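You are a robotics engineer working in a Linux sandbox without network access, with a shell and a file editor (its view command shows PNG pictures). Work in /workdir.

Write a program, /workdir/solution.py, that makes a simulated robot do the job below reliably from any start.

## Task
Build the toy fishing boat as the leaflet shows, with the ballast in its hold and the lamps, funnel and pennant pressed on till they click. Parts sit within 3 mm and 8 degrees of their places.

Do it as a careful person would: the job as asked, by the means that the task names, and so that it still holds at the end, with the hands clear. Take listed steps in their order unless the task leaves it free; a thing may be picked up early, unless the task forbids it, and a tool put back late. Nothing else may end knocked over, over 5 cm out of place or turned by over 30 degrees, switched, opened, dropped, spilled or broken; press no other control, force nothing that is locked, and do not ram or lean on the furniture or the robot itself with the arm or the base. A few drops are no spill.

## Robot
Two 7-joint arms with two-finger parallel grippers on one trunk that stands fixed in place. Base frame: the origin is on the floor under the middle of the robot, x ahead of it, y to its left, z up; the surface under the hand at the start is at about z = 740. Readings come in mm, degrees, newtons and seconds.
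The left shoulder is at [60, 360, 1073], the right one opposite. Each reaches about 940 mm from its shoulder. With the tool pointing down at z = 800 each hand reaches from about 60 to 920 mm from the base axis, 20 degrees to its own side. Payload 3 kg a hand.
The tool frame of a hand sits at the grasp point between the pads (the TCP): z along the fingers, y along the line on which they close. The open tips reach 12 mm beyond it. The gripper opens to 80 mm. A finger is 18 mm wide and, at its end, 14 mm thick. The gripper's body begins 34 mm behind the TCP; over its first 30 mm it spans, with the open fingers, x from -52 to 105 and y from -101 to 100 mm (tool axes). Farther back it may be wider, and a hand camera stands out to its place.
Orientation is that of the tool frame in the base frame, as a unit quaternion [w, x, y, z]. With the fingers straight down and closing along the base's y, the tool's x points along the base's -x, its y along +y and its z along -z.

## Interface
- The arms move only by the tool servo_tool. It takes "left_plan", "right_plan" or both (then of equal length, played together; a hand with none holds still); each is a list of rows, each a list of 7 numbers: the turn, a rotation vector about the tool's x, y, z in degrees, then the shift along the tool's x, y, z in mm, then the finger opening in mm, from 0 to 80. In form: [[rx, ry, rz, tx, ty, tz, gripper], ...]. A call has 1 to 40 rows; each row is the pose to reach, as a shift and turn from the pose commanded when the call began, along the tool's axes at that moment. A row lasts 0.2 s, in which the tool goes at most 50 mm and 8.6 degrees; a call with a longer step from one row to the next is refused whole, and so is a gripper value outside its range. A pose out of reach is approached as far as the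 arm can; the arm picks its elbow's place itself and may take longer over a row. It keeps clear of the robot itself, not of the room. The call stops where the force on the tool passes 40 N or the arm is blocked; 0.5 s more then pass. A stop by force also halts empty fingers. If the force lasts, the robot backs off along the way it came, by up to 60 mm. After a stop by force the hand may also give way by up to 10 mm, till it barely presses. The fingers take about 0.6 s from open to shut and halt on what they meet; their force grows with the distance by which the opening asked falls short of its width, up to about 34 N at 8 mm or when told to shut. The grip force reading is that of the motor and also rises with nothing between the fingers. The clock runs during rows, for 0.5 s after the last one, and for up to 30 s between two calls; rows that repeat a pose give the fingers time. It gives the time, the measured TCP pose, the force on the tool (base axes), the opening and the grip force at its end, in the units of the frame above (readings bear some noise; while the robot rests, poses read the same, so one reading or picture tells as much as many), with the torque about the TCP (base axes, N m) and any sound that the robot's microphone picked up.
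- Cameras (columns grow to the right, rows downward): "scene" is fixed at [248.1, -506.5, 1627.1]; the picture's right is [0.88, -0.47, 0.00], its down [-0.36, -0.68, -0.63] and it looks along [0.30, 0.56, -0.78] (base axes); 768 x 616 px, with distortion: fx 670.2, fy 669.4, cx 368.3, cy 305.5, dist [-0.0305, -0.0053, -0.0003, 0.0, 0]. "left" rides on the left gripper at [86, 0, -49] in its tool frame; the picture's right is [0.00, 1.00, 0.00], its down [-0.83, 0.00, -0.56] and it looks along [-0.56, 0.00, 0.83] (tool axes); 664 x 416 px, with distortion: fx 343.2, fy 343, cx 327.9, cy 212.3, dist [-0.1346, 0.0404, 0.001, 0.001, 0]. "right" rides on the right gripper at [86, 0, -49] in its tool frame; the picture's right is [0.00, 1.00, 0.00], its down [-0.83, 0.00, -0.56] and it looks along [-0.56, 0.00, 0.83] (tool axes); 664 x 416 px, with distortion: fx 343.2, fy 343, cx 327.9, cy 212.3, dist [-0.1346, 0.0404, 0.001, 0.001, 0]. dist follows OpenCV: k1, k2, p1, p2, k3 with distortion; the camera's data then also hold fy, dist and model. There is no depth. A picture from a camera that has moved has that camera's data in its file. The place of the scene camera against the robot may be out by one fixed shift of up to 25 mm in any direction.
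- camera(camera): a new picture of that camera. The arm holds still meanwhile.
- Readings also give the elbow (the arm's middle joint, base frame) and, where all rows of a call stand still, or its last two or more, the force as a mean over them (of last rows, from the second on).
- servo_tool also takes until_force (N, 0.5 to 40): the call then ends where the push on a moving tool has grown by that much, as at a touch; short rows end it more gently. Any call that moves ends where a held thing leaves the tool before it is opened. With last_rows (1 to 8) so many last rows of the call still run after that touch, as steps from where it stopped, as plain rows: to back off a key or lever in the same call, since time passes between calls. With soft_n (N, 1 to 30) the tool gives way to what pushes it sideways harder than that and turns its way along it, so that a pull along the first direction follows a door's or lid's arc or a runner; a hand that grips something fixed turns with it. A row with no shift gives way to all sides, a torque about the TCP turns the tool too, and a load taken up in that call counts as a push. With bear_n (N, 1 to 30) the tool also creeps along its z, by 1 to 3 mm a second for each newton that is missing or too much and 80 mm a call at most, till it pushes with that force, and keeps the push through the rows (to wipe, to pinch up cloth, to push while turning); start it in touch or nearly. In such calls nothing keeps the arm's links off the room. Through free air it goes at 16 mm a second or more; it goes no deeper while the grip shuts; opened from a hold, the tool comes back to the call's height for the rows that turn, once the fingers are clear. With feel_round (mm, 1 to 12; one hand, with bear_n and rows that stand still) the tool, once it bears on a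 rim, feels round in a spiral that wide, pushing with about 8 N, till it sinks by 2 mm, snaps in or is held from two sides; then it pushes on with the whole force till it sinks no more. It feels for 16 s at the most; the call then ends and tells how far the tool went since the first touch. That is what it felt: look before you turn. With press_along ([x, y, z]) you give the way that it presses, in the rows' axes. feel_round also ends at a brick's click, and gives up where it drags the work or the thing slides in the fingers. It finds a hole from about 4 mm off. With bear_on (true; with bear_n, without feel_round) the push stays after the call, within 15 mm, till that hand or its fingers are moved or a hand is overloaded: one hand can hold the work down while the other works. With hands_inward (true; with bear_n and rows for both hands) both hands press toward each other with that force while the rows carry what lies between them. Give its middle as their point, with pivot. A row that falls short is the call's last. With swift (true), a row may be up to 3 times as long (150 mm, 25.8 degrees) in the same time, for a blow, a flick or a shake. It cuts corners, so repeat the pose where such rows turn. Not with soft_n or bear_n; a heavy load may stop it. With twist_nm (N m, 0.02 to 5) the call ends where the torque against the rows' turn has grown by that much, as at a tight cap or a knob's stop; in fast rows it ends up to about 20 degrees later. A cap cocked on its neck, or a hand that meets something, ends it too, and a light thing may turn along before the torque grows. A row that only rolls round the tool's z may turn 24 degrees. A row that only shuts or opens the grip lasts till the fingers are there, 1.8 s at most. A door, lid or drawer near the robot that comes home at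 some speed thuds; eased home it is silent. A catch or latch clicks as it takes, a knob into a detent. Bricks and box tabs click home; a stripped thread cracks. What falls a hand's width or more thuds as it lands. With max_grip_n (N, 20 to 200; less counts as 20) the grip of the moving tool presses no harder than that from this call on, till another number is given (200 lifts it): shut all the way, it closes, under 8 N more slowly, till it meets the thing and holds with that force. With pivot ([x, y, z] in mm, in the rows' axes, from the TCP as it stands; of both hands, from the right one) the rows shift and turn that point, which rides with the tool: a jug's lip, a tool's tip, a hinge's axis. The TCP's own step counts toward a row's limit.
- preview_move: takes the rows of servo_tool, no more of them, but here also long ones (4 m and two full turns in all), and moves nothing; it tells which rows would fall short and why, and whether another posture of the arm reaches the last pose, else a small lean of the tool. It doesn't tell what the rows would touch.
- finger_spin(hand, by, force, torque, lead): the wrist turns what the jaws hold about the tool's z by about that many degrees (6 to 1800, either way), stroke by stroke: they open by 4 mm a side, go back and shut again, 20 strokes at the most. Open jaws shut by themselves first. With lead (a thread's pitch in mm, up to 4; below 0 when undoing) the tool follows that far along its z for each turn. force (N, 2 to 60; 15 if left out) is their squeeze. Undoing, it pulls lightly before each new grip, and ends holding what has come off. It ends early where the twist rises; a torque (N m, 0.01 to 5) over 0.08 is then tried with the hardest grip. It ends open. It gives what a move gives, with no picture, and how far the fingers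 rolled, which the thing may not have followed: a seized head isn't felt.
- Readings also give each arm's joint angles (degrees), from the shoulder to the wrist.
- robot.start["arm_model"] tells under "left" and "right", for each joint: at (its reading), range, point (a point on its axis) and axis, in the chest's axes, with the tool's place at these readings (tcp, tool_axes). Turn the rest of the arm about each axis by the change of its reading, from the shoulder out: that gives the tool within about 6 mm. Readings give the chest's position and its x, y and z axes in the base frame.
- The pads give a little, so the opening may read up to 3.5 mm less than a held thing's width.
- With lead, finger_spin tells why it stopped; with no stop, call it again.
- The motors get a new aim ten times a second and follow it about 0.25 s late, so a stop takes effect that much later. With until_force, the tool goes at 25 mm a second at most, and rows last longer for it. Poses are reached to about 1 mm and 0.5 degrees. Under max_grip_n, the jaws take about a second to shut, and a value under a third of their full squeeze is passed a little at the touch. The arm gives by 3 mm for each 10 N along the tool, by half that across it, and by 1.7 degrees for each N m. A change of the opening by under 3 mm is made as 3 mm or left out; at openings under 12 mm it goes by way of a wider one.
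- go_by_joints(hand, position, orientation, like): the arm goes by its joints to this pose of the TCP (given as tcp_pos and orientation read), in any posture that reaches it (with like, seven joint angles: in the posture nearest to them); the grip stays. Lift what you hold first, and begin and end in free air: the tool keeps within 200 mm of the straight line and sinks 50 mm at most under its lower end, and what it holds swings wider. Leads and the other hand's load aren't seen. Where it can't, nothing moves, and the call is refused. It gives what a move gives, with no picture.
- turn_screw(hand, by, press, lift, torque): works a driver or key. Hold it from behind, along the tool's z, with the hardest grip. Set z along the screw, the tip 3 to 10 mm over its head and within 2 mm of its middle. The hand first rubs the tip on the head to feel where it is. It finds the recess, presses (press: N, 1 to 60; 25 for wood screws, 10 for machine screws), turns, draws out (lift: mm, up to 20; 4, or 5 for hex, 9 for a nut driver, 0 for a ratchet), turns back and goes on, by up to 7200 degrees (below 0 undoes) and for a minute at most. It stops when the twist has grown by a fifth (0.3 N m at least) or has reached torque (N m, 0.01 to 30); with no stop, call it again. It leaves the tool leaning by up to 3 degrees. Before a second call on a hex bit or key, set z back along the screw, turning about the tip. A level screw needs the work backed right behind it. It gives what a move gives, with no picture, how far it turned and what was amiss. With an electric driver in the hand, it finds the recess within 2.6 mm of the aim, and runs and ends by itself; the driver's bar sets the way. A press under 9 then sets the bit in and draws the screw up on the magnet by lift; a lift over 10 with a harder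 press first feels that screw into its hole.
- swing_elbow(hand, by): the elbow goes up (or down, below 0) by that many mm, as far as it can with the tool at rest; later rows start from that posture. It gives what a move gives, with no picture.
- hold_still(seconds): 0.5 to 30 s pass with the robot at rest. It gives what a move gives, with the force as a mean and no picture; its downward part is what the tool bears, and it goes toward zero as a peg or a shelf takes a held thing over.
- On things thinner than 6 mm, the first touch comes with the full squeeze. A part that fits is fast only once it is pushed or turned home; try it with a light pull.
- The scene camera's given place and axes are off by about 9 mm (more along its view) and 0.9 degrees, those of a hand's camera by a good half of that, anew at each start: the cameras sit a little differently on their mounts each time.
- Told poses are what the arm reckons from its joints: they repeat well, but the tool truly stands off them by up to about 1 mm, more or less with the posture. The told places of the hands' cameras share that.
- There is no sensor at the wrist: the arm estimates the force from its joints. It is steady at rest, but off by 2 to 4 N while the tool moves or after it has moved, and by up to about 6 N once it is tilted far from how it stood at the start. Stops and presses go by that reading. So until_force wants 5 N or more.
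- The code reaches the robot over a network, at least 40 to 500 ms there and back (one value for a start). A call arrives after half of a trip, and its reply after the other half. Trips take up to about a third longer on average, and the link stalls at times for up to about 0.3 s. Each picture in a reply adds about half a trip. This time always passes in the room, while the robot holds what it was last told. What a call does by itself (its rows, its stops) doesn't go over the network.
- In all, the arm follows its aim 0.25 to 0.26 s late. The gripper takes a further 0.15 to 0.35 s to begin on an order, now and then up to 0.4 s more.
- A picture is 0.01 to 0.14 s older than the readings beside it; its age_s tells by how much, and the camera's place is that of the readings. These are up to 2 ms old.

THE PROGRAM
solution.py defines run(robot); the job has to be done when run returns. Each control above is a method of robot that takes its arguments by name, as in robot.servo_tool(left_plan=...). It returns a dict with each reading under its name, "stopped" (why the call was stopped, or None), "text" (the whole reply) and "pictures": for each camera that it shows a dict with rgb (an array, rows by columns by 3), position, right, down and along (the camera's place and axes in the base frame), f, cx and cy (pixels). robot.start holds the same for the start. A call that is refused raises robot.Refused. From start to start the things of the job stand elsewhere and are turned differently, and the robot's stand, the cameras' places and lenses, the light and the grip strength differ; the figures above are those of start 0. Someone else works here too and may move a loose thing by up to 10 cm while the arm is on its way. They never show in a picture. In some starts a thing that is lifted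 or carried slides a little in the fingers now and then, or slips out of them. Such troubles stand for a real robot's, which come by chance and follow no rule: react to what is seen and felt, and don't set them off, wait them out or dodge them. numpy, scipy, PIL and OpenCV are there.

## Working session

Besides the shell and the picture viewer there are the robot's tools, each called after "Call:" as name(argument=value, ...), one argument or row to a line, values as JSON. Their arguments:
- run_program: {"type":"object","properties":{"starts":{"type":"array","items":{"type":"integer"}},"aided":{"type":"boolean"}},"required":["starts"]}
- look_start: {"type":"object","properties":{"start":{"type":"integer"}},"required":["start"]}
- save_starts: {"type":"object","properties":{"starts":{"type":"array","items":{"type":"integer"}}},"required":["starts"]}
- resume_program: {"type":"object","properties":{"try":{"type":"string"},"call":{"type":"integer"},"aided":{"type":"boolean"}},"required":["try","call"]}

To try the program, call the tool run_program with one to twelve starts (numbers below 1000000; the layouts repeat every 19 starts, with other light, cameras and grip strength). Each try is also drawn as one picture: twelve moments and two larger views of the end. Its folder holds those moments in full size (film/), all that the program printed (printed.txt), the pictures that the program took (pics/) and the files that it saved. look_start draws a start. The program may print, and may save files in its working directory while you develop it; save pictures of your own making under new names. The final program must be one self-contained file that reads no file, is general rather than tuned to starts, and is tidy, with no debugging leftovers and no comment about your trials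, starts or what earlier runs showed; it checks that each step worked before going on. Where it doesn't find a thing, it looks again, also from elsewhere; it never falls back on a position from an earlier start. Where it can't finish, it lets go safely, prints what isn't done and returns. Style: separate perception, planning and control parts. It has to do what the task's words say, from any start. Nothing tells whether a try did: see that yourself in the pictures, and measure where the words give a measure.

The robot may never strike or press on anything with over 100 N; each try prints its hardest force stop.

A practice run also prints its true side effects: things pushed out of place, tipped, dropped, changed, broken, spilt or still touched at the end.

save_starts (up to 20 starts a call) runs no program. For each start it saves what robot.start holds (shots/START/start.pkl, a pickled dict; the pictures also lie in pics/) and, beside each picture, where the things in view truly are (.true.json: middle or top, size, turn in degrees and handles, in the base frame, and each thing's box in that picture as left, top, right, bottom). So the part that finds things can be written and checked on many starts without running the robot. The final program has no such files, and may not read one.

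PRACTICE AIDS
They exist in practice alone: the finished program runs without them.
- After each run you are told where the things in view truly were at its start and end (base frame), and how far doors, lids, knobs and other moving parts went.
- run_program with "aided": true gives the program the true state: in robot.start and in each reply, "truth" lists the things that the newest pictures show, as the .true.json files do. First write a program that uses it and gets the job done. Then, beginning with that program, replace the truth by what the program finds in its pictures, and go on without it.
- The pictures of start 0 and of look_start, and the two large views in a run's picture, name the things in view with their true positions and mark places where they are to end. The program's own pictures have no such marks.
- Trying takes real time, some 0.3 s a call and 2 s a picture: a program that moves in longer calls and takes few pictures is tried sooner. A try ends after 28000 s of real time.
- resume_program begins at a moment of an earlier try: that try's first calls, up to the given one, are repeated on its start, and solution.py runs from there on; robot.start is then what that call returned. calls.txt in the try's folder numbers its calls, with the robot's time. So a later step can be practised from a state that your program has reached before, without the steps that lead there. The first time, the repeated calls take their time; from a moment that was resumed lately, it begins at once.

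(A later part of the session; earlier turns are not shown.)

```bash
cd /workdir && ls -la . src dev && cat src/1_geometry.py src/2_kit.py
```

```text
.:
total 148
drwxr-xr-x 10 agent agent 4096 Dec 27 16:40 .
drwxr-xr-x 22 root  root  4096 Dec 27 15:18 ..
drwxr-xr-x  2 agent agent 4096 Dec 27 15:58 data
drwxr-xr-x  2 agent agent 4096 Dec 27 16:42 dev
-rw-r--r--  1 agent agent 2078 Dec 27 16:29 dev_common.py
-rw-r--r--  1 agent agent  429 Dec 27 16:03 exp1.py
-rw-r--r--  1 agent agent 2441 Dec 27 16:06 exp2.py
-rw-r--r--  1 agent agent 1998 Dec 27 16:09 exp3.py
-rw-r--r--  1 agent agent 2057 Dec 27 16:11 exp4.py
-rw-r--r--  1 agent agent 7228 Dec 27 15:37 fit0.py
-rw-r--r--  1 agent agent  874 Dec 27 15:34 geo0.py
-rw-r--r--  1 agent agent 1842 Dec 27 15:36 hull0.py
-rw-r--r--  1 agent agent 2483 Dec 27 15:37 hull1.py
-rw-r--r--  1 agent agent 1825 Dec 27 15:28 lib0.py
-rw-r--r--  1 agent agent 3541 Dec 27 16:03 lib1.py
-rw-r--r--  1 agent agent  731 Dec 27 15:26 mont.py
-rw-r--r--  1 agent agent 1295 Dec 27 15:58 mos.py
-rw-r--r--  1 agent agent 4299 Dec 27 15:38 parts0.py
drwxr-xr-x  2 agent agent 4096 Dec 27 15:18 pics
-rw-r--r--  1 agent agent  583 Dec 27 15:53 run_survey.py
drwxr-xr-x 40 agent agent 4096 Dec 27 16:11 runs
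drwxr-xr-x 21 agent agent 4096 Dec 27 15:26 shots
-rw-r--r--  1 agent agent 5598 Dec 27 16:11 solution.py
drwxr-xr-x  2 agent agent 4096 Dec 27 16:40 src
drwxr-xr-x  3 agent agent 4096 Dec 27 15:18 start0
-rw-r--r--  1 agent agent  731 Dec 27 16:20 t1.py
-rw-r--r--  1 agent agent  767 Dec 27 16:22 t2.py
-rw-r--r--  1 agent agent 1219 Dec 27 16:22 t3.py
-rw-r--r--  1 agent agent 2251 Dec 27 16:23 t4.py
-rw-r--r--  1 agent agent 1931 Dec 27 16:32 t5.py
-rw-r--r--  1 agent agent  505 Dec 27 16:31 t6.py
-rw-r--r--  1 agent agent 1575 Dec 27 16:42 t7.py
-rw-r--r--  1 agent agent 2388 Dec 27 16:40 t8.py
drwxr-xr-x  2 agent agent 4096 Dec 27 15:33 v

dev:
total 16936
drwxr-xr-x  2 agent agent     4096 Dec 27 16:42 .
drwxr-xr-x 10 agent agent     4096 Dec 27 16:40 ..
-rw-r--r--  1 agent agent    64867 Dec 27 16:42 boat.py
-rw-r--r--  1 agent agent     6202 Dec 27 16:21 cal.pkl
-rw-r--r--  1 agent agent 17136352 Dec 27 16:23 col.npy
-rw-r--r--  1 agent agent     5837 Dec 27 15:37 hull0.pkl
-rw-r--r--  1 agent agent     6053 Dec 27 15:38 hull1.pkl
-rw-r--r--  1 agent agent      876 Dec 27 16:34 o1.txt
-rw-r--r--  1 agent agent      998 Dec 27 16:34 o2.txt
-rw-r--r--  1 agent agent    95633 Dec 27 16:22 poses.pkl

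src:
total 80
drwxr-xr-x  2 agent agent  4096 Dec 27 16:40 .
drwxr-xr-x 10 agent agent  4096 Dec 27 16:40 ..
-rw-r--r--  1 agent agent  9316 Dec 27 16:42 1_geometry.py
-rw-r--r--  1 agent agent 10622 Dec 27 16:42 2_kit.py
-rw-r--r--  1 agent agent 24993 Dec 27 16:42 3_perception.py
-rw-r--r--  1 agent agent 19936 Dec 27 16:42 4_planning.py
"""Builds the toy fishing boat from its leaflet with two arms and their hand cameras.

The file has five parts: geometry, the kit's shapes, perception, planning and control.
Lengths are in mm, angles in degrees, forces in N; a pose is a 4 x 4 matrix.
"""
from dataclasses import dataclass, field, replace
from functools import cached_property
from heapq import heappop, heappush
from itertools import count, islice, product

import cv2
import numpy as np
from numpy.linalg import inv, norm
from scipy.spatial import cKDTree
from scipy.spatial.transform import Rotation

# ======================================================================================
# Geometry
# ======================================================================================

UP = np.array([0.0, 0.0, 1.0])
DOWN = np.diag([-1.0, 1.0, -1.0])


def rot(axis, angle):
    """The rotation by an angle about 'x', 'y' or 'z'."""
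    i, j = {'x': (1, 2), 'y': (2, 0), 'z': (0, 1)}[axis]
    c, s = np.cos(np.radians(angle)), np.sin(np.radians(angle))
    matrix = np.eye(3)
    matrix[i, i], matrix[i, j], matrix[j, i], matrix[j, j] = c, -s, s, c
    return matrix


def turn(vector):
    return Rotation.from_rotvec(vector, degrees=True).as_matrix()


def turn_of(matrix):
    return Rotation.from_matrix(matrix[..., :3, :3]).as_rotvec(degrees=True)


def pose(place=(0, 0, 0), axes=None):
    matrix = np.eye(4)
    matrix[:3, 3] = place
    if axes is not None:
        matrix[:3, :3] = axes
    return matrix


def twist(vector):
    """The pose made of a shift and a rotation vector."""
    return pose(vector[:3], turn(vector[3:]))


def twist_of(matrix):
    return np.r_[matrix[:3, 3], turn_of(matrix)]


def raised(frame, height):
    return pose(height * UP) @ frame


def apply(frame, points):
    return np.asarray(points, float) @ frame[:3, :3].T + frame[:3, 3]


def unit(vectors):
    return vectors / np.maximum(norm(vectors, axis=-1, keepdims=True), 1e-9)


def heading(vector):
    return np.degrees(np.arctan2(vector[1], vector[0]))


def angle_between(a, b):
    return np.degrees(np.arccos(np.clip(unit(a) @ unit(b), -1, 1)))


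def wrap(angle):
    return (angle + 180) % 360 - 180


def aim(yaw, tilt=0.0, roll=0.0):
    """Tool axes: fingers down, turned by yaw, the camera's side lifted by tilt."""
    return rot('z', yaw) @ rot('y', tilt) @ rot('x', roll) @ DOWN


def circle(radius, z, middle=(0, 0), corners=24, phase=0.0):
    a = (np.arange(corners) + phase) * 2 * np.pi / corners
    return np.c_[middle[0] + radius * np.cos(a), middle[1] + radius * np.sin(a), np.full(corners, z)]


def rectangle(length, width, z, middle=(0, 0)):
    return np.array([[middle[0] + i * length / 2, middle[1] + j * width / 2, z]
                     for i, j in ((1, -1), (1, 1), (-1, 1), (-1, -1))])


def box(length, width, bottom, top, middle=(0, 0)):
    return [rectangle(length, width, z, middle) for z in (bottom, top)]


def lathe(profile, middle=(0, 0), corners=24, phase=0.0):
    return [circle(radius, z, middle, corners, phase) for radius, z in profile]


def hidden(solids, eye, points, skin=0.1):
    """Which points lie behind one of the convex solids (rows of planes), seen from the eye."""
    result = np.zeros(len(points), bool)
    for planes in solids:
        start = planes[:, :3] @ eye - planes[:, 3] + skin
        end = points @ planes[:, :3].T - planes[:, 3] + skin
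        near = np.flatnonzero(~((start > 0) & (end > 0)).any(1) & ~result)
        end = end[near]
        cut = start / np.where(start == end, 1e-9, start - end)
        enters = np.where((start > 0) & (end <= 0), cut, 0).max(1, initial=0)
        leaves = np.where((start <= 0) & (end > 0), cut, 1).min(1, initial=1)
        result[near] = enters < leaves
    return result


def moved_solids(frame, solids):
    result = []
    for planes in solids:
        normals = planes[:, :3] @ frame[:3, :3].T
        result.append(np.c_[normals, planes[:, 3] + normals @ frame[:3, 3]])
    return result


class Shape:
    """A thing in its own frame: convex solids, edge samples and coloured surface samples."""

    def __init__(self, spacing=2.0):
        self.spacing = spacing
        self.solids, self.corners = [], np.zeros((0, 3))
        self.edges = np.zeros((0, 14))   # point, tangent, both normals, is sharp, is wood's rim
        self.skin = np.zeros((0, 7))     # point, normal, colour

    def _edge(self, a, b, normal_a, normal_b, sharp, wooden=False):
        length = norm(b - a)
        pieces = max(1, round(length / self.spacing))
        points = a + (b - a) * ((np.arange(pieces) + 0.5) / pieces)[:, None]
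        rest = np.r_[(b - a) / max(length, 1e-9), normal_a, normal_b, sharp, wooden]
        return np.c_[points, np.tile(rest, (pieces, 1))]

    def _cover(self, faces):
        """Spreads samples evenly over faces, each given as (corners, normal, colour)."""
        fans = [(np.array([c[0], c[i], c[i + 1]]), np.r_[normal, COLOURS.index(colour)])
                for c, normal, colour in faces for i in range(1, len(c) - 1)]
        triangles, data = np.array([f[0] for f in fans]), np.array([f[1] for f in fans])
        sides = triangles[:, 1:] - triangles[:, :1]
        area = np.cumsum(norm(np.cross(sides[:, 0], sides[:, 1]), axis=1) / 2)
        k = np.arange(int(area[-1] / self.spacing ** 2)) + 0.5
        which = np.searchsorted(area, k * self.spacing ** 2)
        share = (k[:, None] * [0.7548776662, 0.5698402910]) % 1
        share = np.where(share.sum(1, keepdims=True) > 1, 1 - share, share)
        points = triangles[which, 0] + (sides[which] * share[:, :, None]).sum(1)
        self.skin = np.r_[self.skin, np.c_[points, data[which]]]

    def add(self, rings, colours, frame=None, edges=True, convex=True, buried=()):
        """Adds the solid through a stack of rings, with one colour or one for each band."""
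        rings = apply(np.eye(4) if frame is None else frame, rings)
        bands, sides = len(rings) - 1, rings.shape[1]
        colours = [colours] * bands if isinstance(colours, str) else colours
        ahead = np.roll(rings, -1, 1)
        normals = unit(np.cross(ahead[1:] - rings[:-1], rings[1:] - ahead[:-1]))
        up = unit(np.cross(rings[0], ahead[0]).sum(0))
        faces = [([rings[k, i], ahead[k, i], ahead[k + 1, i], rings[k + 1, i]], normals[k, i], colours[k])
                 for k in range(bands) for i in range(sides)]
        if convex:
            faces += [(rings[0], -up, colours[0]), (rings[-1], up, colours[-1])]
            planes = np.array([np.r_[normal, normal @ corners[0]] for corners, normal, _ in faces])
            self.solids.append(planes[np.unique(planes.round(3), axis=0, return_index=True)[1]])
        self._cover(faces)
        self.corners = np.r_[self.corners, rings.reshape(-1, 3)]
        found = [self.edges]
        for k, i in product(range(bands + 1), range(sides)) if edges else ():
            below = normals[k - 1, i] if k or not convex else -up
            above = normals[k % bands, i] if k < bands or not convex else up
            painted = 0 < k < bands and colours[k - 1] != colours[k]
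            if k not in buried:
                found.append(self._edge(rings[k, i], ahead[k, i], below, above, painted or below @ above < 0.5))
            if k < bands:
                left, right = normals[k, i - 1], normals[k, i]
                found.append(self._edge(rings[k, i], rings[k + 1, i], left, right, left @ right < 0.5))
        self.edges = np.vstack(found)
        return self

    def outline(self, ring, normal, wooden=False):
        normal = np.array(normal, float)
        self.edges = np.vstack([self.edges] + [self._edge(a, b, normal, normal, True, wooden)
                                               for a, b in zip(ring, np.roll(ring, -1, 0))])
        return self

    def hole(self, ring, normal=UP):
        """Cuts a convex opening into a flat face."""
        offsets = self.skin[:, None, :3] - ring
        sides = np.cross(np.roll(ring, -1, 0) - ring, offsets) @ normal
        inside = ((sides > 0).all(1) | (sides < 0).all(1)) & (abs(offsets[:, 0] @ normal) < 0.2)
        self.skin = self.skin[~inside]
        return self.outline(ring, normal)

    def visible_edges(self, eye):
        """The edge samples that show from the eye, and which of them bound the thing's image."""
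        sight = unit(eye - self.edges[:, :3])
        a, b = (sight * self.edges[:, 6:9]).sum(1), (sight * self.edges[:, 9:12]).sum(1)
        index = np.flatnonzero(np.where(self.edges[:, 12] > 0, np.maximum(a, b) > 0.1, a * b < 0))
        index = index[~hidden(self.solids, eye, self.edges[index, :3])]
        return self.edges[index], (a * b < 0)[index]

    def visible_skin(self, eye, most=400):
        """Surface samples that face the eye, and how squarely they do."""
        skin = self.skin[::1 + len(self.skin) // (3 * most)]
        facing = (unit(eye - skin[:, :3]) * skin[:, 3:6]).sum(1)
        index = np.flatnonzero(facing > 0.15)
        index = index[~hidden(self.solids, eye, skin[index, :3])]
        return skin[index], facing[index]

    @cached_property
    def middle(self):
        return (self.corners.min(0) + self.corners.max(0)) / 2

    @cached_property
    def cloud(self):
        return np.r_[self.skin[:, :3], self.corners, self.edges[self.edges[:, 12] > 0, :3]]


# ======================================================================================
# The kit, as the leaflet shows it
# ======================================================================================

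TABLE_Z = 740.0
DECK_HEIGHT, BLOCK_FLOOR = 57.0, 8.0

# The ranges of hue, saturation and brightness that each colour shows, measured against the table's grey.
PALETTE = {
    'table': ((-180, 180), (-1, 0.05), (-0.9, 0.3)),
    'white': ((-180, 180), (-1, 0.2), (0.28, 9)),
    'black': ((-180, 180), (-1, 0.25), (-9, -0.5)),
    'steel': ((90, 155), (0.03, 0.14), (-1.5, 0.4)),
    'paper': ((-100, -20), (0.04, 0.24), (-0.9, 0.5)),
    'red': ((-24, 10), (0.3, 9), (-9, 9)),
    'orange': ((-52, -15), (0.3, 9), (-9, 9)),
    'yellow': ((-88, -66), (0.3, 9), (-9, 9)),
    'brass': ((-92, -56), (0.25, 9), (-9, 9)),
    'wood': ((-72, -42), (0.25, 1.0), (-0.7, 9)),
    'brown': ((-72, -36), (0.3, 9), (-9, -0.1)),
    'green': ((-162, -120), (0.25, 9), (-9, 9)),
    'teal': ((-190, -158), (0.15, 9), (-9, 9)),
    'blue': ((95, 150), (0.2, 9), (-9, 9)),
}
COLOURS = tuple(PALETTE)

# The hull's frame lies in the deck: x to the bow, y to port.
DECK_RIM = ((176.5, 0), (158.4, 14.6), (135.2, 27.8), (105.2, 39.8), (70.2, 48.8), (30.2, 53.9), (-19.8, 54.9),
            (-75.5, 53.6), (-129.4, 49.0), (-163.8, 42.6), (-174.9, 36.2))
HOLD_X, MAST_X, POST_X, PIN_X, FORK_X, BOLLARD_X, PEG_Y = 67.0, 124.0, 6.0, -42.0, -100.0, -150.0, 42.0
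HOLD_DEPTH, MAST_DEPTH, MAST_SHOULDER, MAST_LENGTH = 28.0, 22.0, 96.0, 122.0


def hull_shape():
    rim = np.array(DECK_RIM + tuple((x, -y) for x, y in DECK_RIM[:0:-1]))
    rings = [np.c_[rim, np.full(len(rim), z)] for z in (-45, -22, -2, 0)]
    hull = Shape(3.0).add(rings, ('black', 'blue', 'wood'), edges=False)
    body = hull.solids.pop()
    around_hold = ((1, 0, 0, HOLD_X - 26), (-1, 0, 0, -HOLD_X - 26), (0, 1, 0, -20), (0, -1, 0, -20))
    hull.solids += [np.r_[body, [plane]] for plane in around_hold]
    hull.outline(rings[-1], UP, wooden=True).hole(rectangle(52, 40, 0, (HOLD_X, 0)))
    hull.spacing = 1.5
    hull.hole(circle(6.5, 0, (MAST_X, 0)))
    hull.add(box(10, 10, 0, 56.5, (POST_X, 0)) + [rectangle(7, 7, 58.5, (POST_X, 0))], 'wood')
    for x, y, radius, bottom, top in ((POST_X, 0, 2.5, 58.5, 68), (PIN_X, 0, 3, 0, 42), (POST_X, PEG_Y, 2.5, 0, 8.5),
                                      (POST_X, -PEG_Y, 2.5, 0, 8.5), (BOLLARD_X, 0, 7.5, 0, 14.5)):
        hull.add(lathe(((radius, bottom), (radius, top - 1), (radius - 1, top)), (x, y), 16), 'wood')
    for y, dx in product((-26, 26), (-6.5, 6.5)):
        hull.add(box(5, 5, 0, 25.3, (FORK_X + dx, y)), 'white', edges=False)
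    return hull


def stand_shape():
    stand = Shape(5.0).add(box(372, 150, -DECK_HEIGHT, -45), 'brown')
    for (x, y), side in product(((-147, 54), (116, 46)), (-1, 1)):
        stand.add(lathe(((6.5, -45), (6.5, -8)), (x, side * y), 8), 'wood')
    return stand


def leaflet_shape():
    """The folded card, from the middle of its front foot, x away from the reader."""
    gable = np.array([(0, 0), (193, 0), (98, 265), (95, 265)], float)
    return Shape(9.0).add([np.c_[gable[:, 0], np.full(4, y), gable[:, 1]] for y in (210, -210)], 'paper')


def page_shape():
    """What the leaflet is told by: its lower front, with bare table before it and at its sides."""
    page, leaning = Shape(6.0), pose(axes=rot('y', -70.3))
    page.add(box(120, 420, -1, 0, (60, 0)), 'paper', leaning).add(box(30, 420, -1, 0, (-15, 0)), 'table', edges=False)
    for side in (-1, 1):
        page.add(box(120, 40, -1, 0, (60, 230 * side)), 'table', leaning, edges=False)
    page.solids, page.edges = [], page.edges[(page.edges[:, 2] < 110) & (page.edges[:, 12] > 0)]
    return page


def block_shape():
    return Shape().add(box(60, 60, 0, 28), 'wood').hole(circle(7, 28))


def ballast_shape():
    return Shape().add(box(50, 38, 0, 7.5), 'steel').add(box(24, 5.6, 7.5, 20), 'steel')


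def hatch_shape():
    hatch = Shape().add(box(50, 38, 0, 5), 'green', edges=False).add(box(58, 48, 5, 10), 'green')
    return hatch.add(lathe(((6, 10), (6, 22), (5, 23))), 'wood')


def lamp_shape(colour):
    profile = ((6.3, 0), (7, 1), (7, 3.7), (7, 15.2), (5.5, 18.3), (2.7, 19.8))
    return Shape(1.0).add(lathe(profile), ('brass',) * 2 + (colour,) * 3).hole(circle(3, 0), -UP)


def lifebuoy_shape():
    buoy = Shape(1.5)
    a = np.radians(np.arange(17) * 22.5 - 90)
    buoy.add(lathe(np.c_[13 + 5 * np.cos(a), 5 + 5 * np.sin(a)]), 'orange', convex=False, buried=(16,))
    buoy.skin[heading(buoy.skin.T) % 90 > 54, 6] = COLOURS.index('white')
    for yaw in range(0, 360, 30):
        piece = Shape().add(lathe(((4.5, -3), (4.5, 3)), corners=8), 'orange',
                            pose(axes=rot('z', yaw)) @ pose((13, 0, 5), rot('x', 90)), edges=False)
        buoy.solids += piece.solids
    return buoy


def drum_shape():
    axle = pose((0, 0, 15), rot('x', 90))
    drum = Shape(1.5).add(lathe(((12.5, -18), (12.5, 18))), 'teal', axle)
    for a, b in ((-22, -18), (18, 22)):
        drum.add(lathe(((16.2, a), (16.2, b)), corners=8, phase=0.5), 'wood', axle)
    for a, b in ((-32, -22), (22, 32)):
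        drum.add(lathe(((3, a), (3, b)), corners=16), 'brass', axle)
    return drum


def house_shape():
    house = Shape().add(box(90, 52, 0, 24), 'white')
    for z, normal in ((24, UP), (0, -UP)):
        house.hole(rectangle(11.3, 11.3, z, (23, 0)), normal).hole(circle(3.75, z, (-25, 0)), normal)
    for x, side in product((-28.5, -9.5, 9.5, 28.5), (-1, 1)):
        wall = pose((x, 26 * side, 13.5), rot('x', -90 * side))
        house.hole(apply(wall, circle(5, 0)), wall[:3, 2])
    return house


def slab_shape(side, height, colour):
    slab = Shape().add(box(side, side, 0, height), colour)
    return slab.hole(rectangle(11.4, 11.4, height)).hole(rectangle(11.4, 11.4, 0), -UP)


def wheelhouse_shape():
    wheelhouse = slab_shape(42, 26, 'yellow')
    for yaw, along in product(range(0, 360, 90), (-12.5, 0, 12.5)):
        wall = pose(axes=rot('z', yaw)) @ pose((21, along, 17.2), rot('y', 90))
        wheelhouse.hole(apply(wall, rectangle(9.5, 9.5, 0)), wall[:3, 2])
    return wheelhouse


def funnel_shape():
    profile = ((12, 0), (12, 20.3), (12, 28.4), (12, 37), (11, 38))
    return Shape(1.5).add(lathe(profile), ('black', 'white', 'black', 'black')).hole(circle(3.5, 0), -UP)


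def mast_shape():
    mast = Shape(1.5).add(lathe(((5, 0), (6, 1), (6, MAST_SHOULDER))), 'brown')
    return mast.add(lathe(((3, MAST_SHOULDER), (3, MAST_LENGTH - 1), (2.2, MAST_LENGTH))), 'brown')


def tub_shape():
    tub = Shape(1.2).add(lathe(((12, 0), (12, 14))), 'white')
    return tub.hole(circle(3.45, 14)).hole(circle(3.45, 0), -UP)


def pennant_shape():
    pennant = Shape(1.0).add(lathe(((6.8, 0), (7.5, 1), (7.5, 12), (3.6, 15))), 'brass')
    pennant.add(lathe(((3.5, 15), (3.5, 34), (2.7, 35)), corners=16), 'brass').hole(circle(3.3, 0), -UP)
    flag = ((3.5, 16.3), (33.8, 24.8), (3.5, 32.8))
    return pennant.add([[(x, y, z) for x, z in flag] for y in (0.6, -0.6)], 'red')


@dataclass(eq=False)
class Grip:
    """Where the pads may take a part, in its frame."""
    point: tuple
    width: float
    across: tuple = None        # the line on which the fingers close, or
    around: tuple = (0, 0, 1)   # the axis of a round place, which they may close on from any side
    floor: float = 0.0          # how low the fingertips may go on the upright part


@dataclass(eq=False)
class Part:
    name: str
    shape: Shape
    colour: str                 # the colour to look for it by
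    seat: tuple                 # its place on the hull, or on the mast
    lead: float                 # how far above the seat it begins to engage
    turns: int                  # how many turns about its z look alike; 0 if it is round
    grips: tuple
    sides: tuple = ()           # its directions that may point up when it doesn't stand upright
    snaps: bool = False
    on_mast: bool = False
    rests: list = field(init=False)

    def __post_init__(self):
        self.rests = [np.eye(4)] + [self.lying(np.array(up, float)) for up in self.sides]

    def lying(self, up):
        """Its pose on a surface at z = 0, with this direction up."""
        axis = np.cross(up, UP) if abs(unit(up)[2]) < 0.999 else np.array([1.0, 0, 0])
        axes = turn(unit(axis) * angle_between(up, UP))
        return pose(-(self.shape.corners @ axes[2]).min() * UP, axes)


def kit():
    """The loose parts, in the leaflet's order."""
    x, y, z = (1, 0, 0), (0, 1, 0), (0, 0, 1)
    lamp_grips = (Grip((0, 0, 13.5), 14, floor=2), Grip((0, 0, 10), 20, z))

    def lamp(name, colour, seat):
        return Part(name, lamp_shape(colour), colour, seat, 9, 0, lamp_grips, (x,), snaps=True)

    return [
        Part('ballast', ballast_shape(), 'steel', (HOLD_X, 0, -HOLD_DEPTH), HOLD_DEPTH, 2,
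             (Grip((0, 0, 17), 5.6, y, floor=9), Grip((0, 0, 4), 38, y), Grip((0, 0, 4), 50, x))),
        lamp('starboard lamp', 'green', (POST_X, -PEG_Y, 0)),
        lamp('port lamp', 'red', (POST_X, PEG_Y, 0)),
        Part('hatch cover', hatch_shape(), 'green', (HOLD_X, 0, -5), 5, 2, (Grip((0, 0, 19), 12, floor=11.5),)),
        Part('net drum', drum_shape(), 'teal', (FORK_X, 0, 2), 11.5, 2, (Grip((0, 0, 15), 25, around=y),)),
        Part('lifebuoy', lifebuoy_shape(), 'orange', (BOLLARD_X, 0, 0), 14.5, 4, (Grip((0, 0, 5), 36),)),
        Part('deck house', house_shape(), 'white', (POST_X - 23, 0, 0), 68, 1,
             tuple(Grip((along, 0, 21), 52, y) for along in (-6, -12, -18))),
        Part('funnel', funnel_shape(), 'white', (PIN_X, 0, 24), 18, 0,
             (Grip((0, 0, 24), 24), Grip((0, 0, 19), 38, z)), (x,), snaps=True),
        Part('wheelhouse', wheelhouse_shape(), 'yellow', (POST_X, 0, 24), 44, 4,
             (Grip((0, 0, 18), 42, x), Grip((0, 0, 18), 42, y))),
        Part('roof', slab_shape(50, 9, 'red'), 'red', (POST_X, 0, 50), 18, 4,
             (Grip((0, 0, 5), 50, x), Grip((0, 0, 5), 50, y))),
        lamp('roof lamp', 'white', (POST_X, 0, 59)),
        Part('mast', mast_shape(), 'brown', (MAST_X, 0, -MAST_DEPTH), MAST_DEPTH, 0, (Grip((0, 0, 93), 12),)),
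        Part('lookout tub', tub_shape(), 'white', (0, 0, MAST_SHOULDER), MAST_LENGTH - MAST_SHOULDER, 0,
             (Grip((0, 0, 9), 24),), on_mast=True),
        Part('pennant', pennant_shape(), 'brass', (0, 0, MAST_SHOULDER + 14), MAST_LENGTH - MAST_SHOULDER - 14, 1,
             tuple(Grip((0, 0, height), 15) for height in (6, 9, 10, 11, 12)),
             ((0.095, 0.98, -0.156), (0.095, -0.98, -0.156)), snaps=True, on_mast=True),
    ]
```

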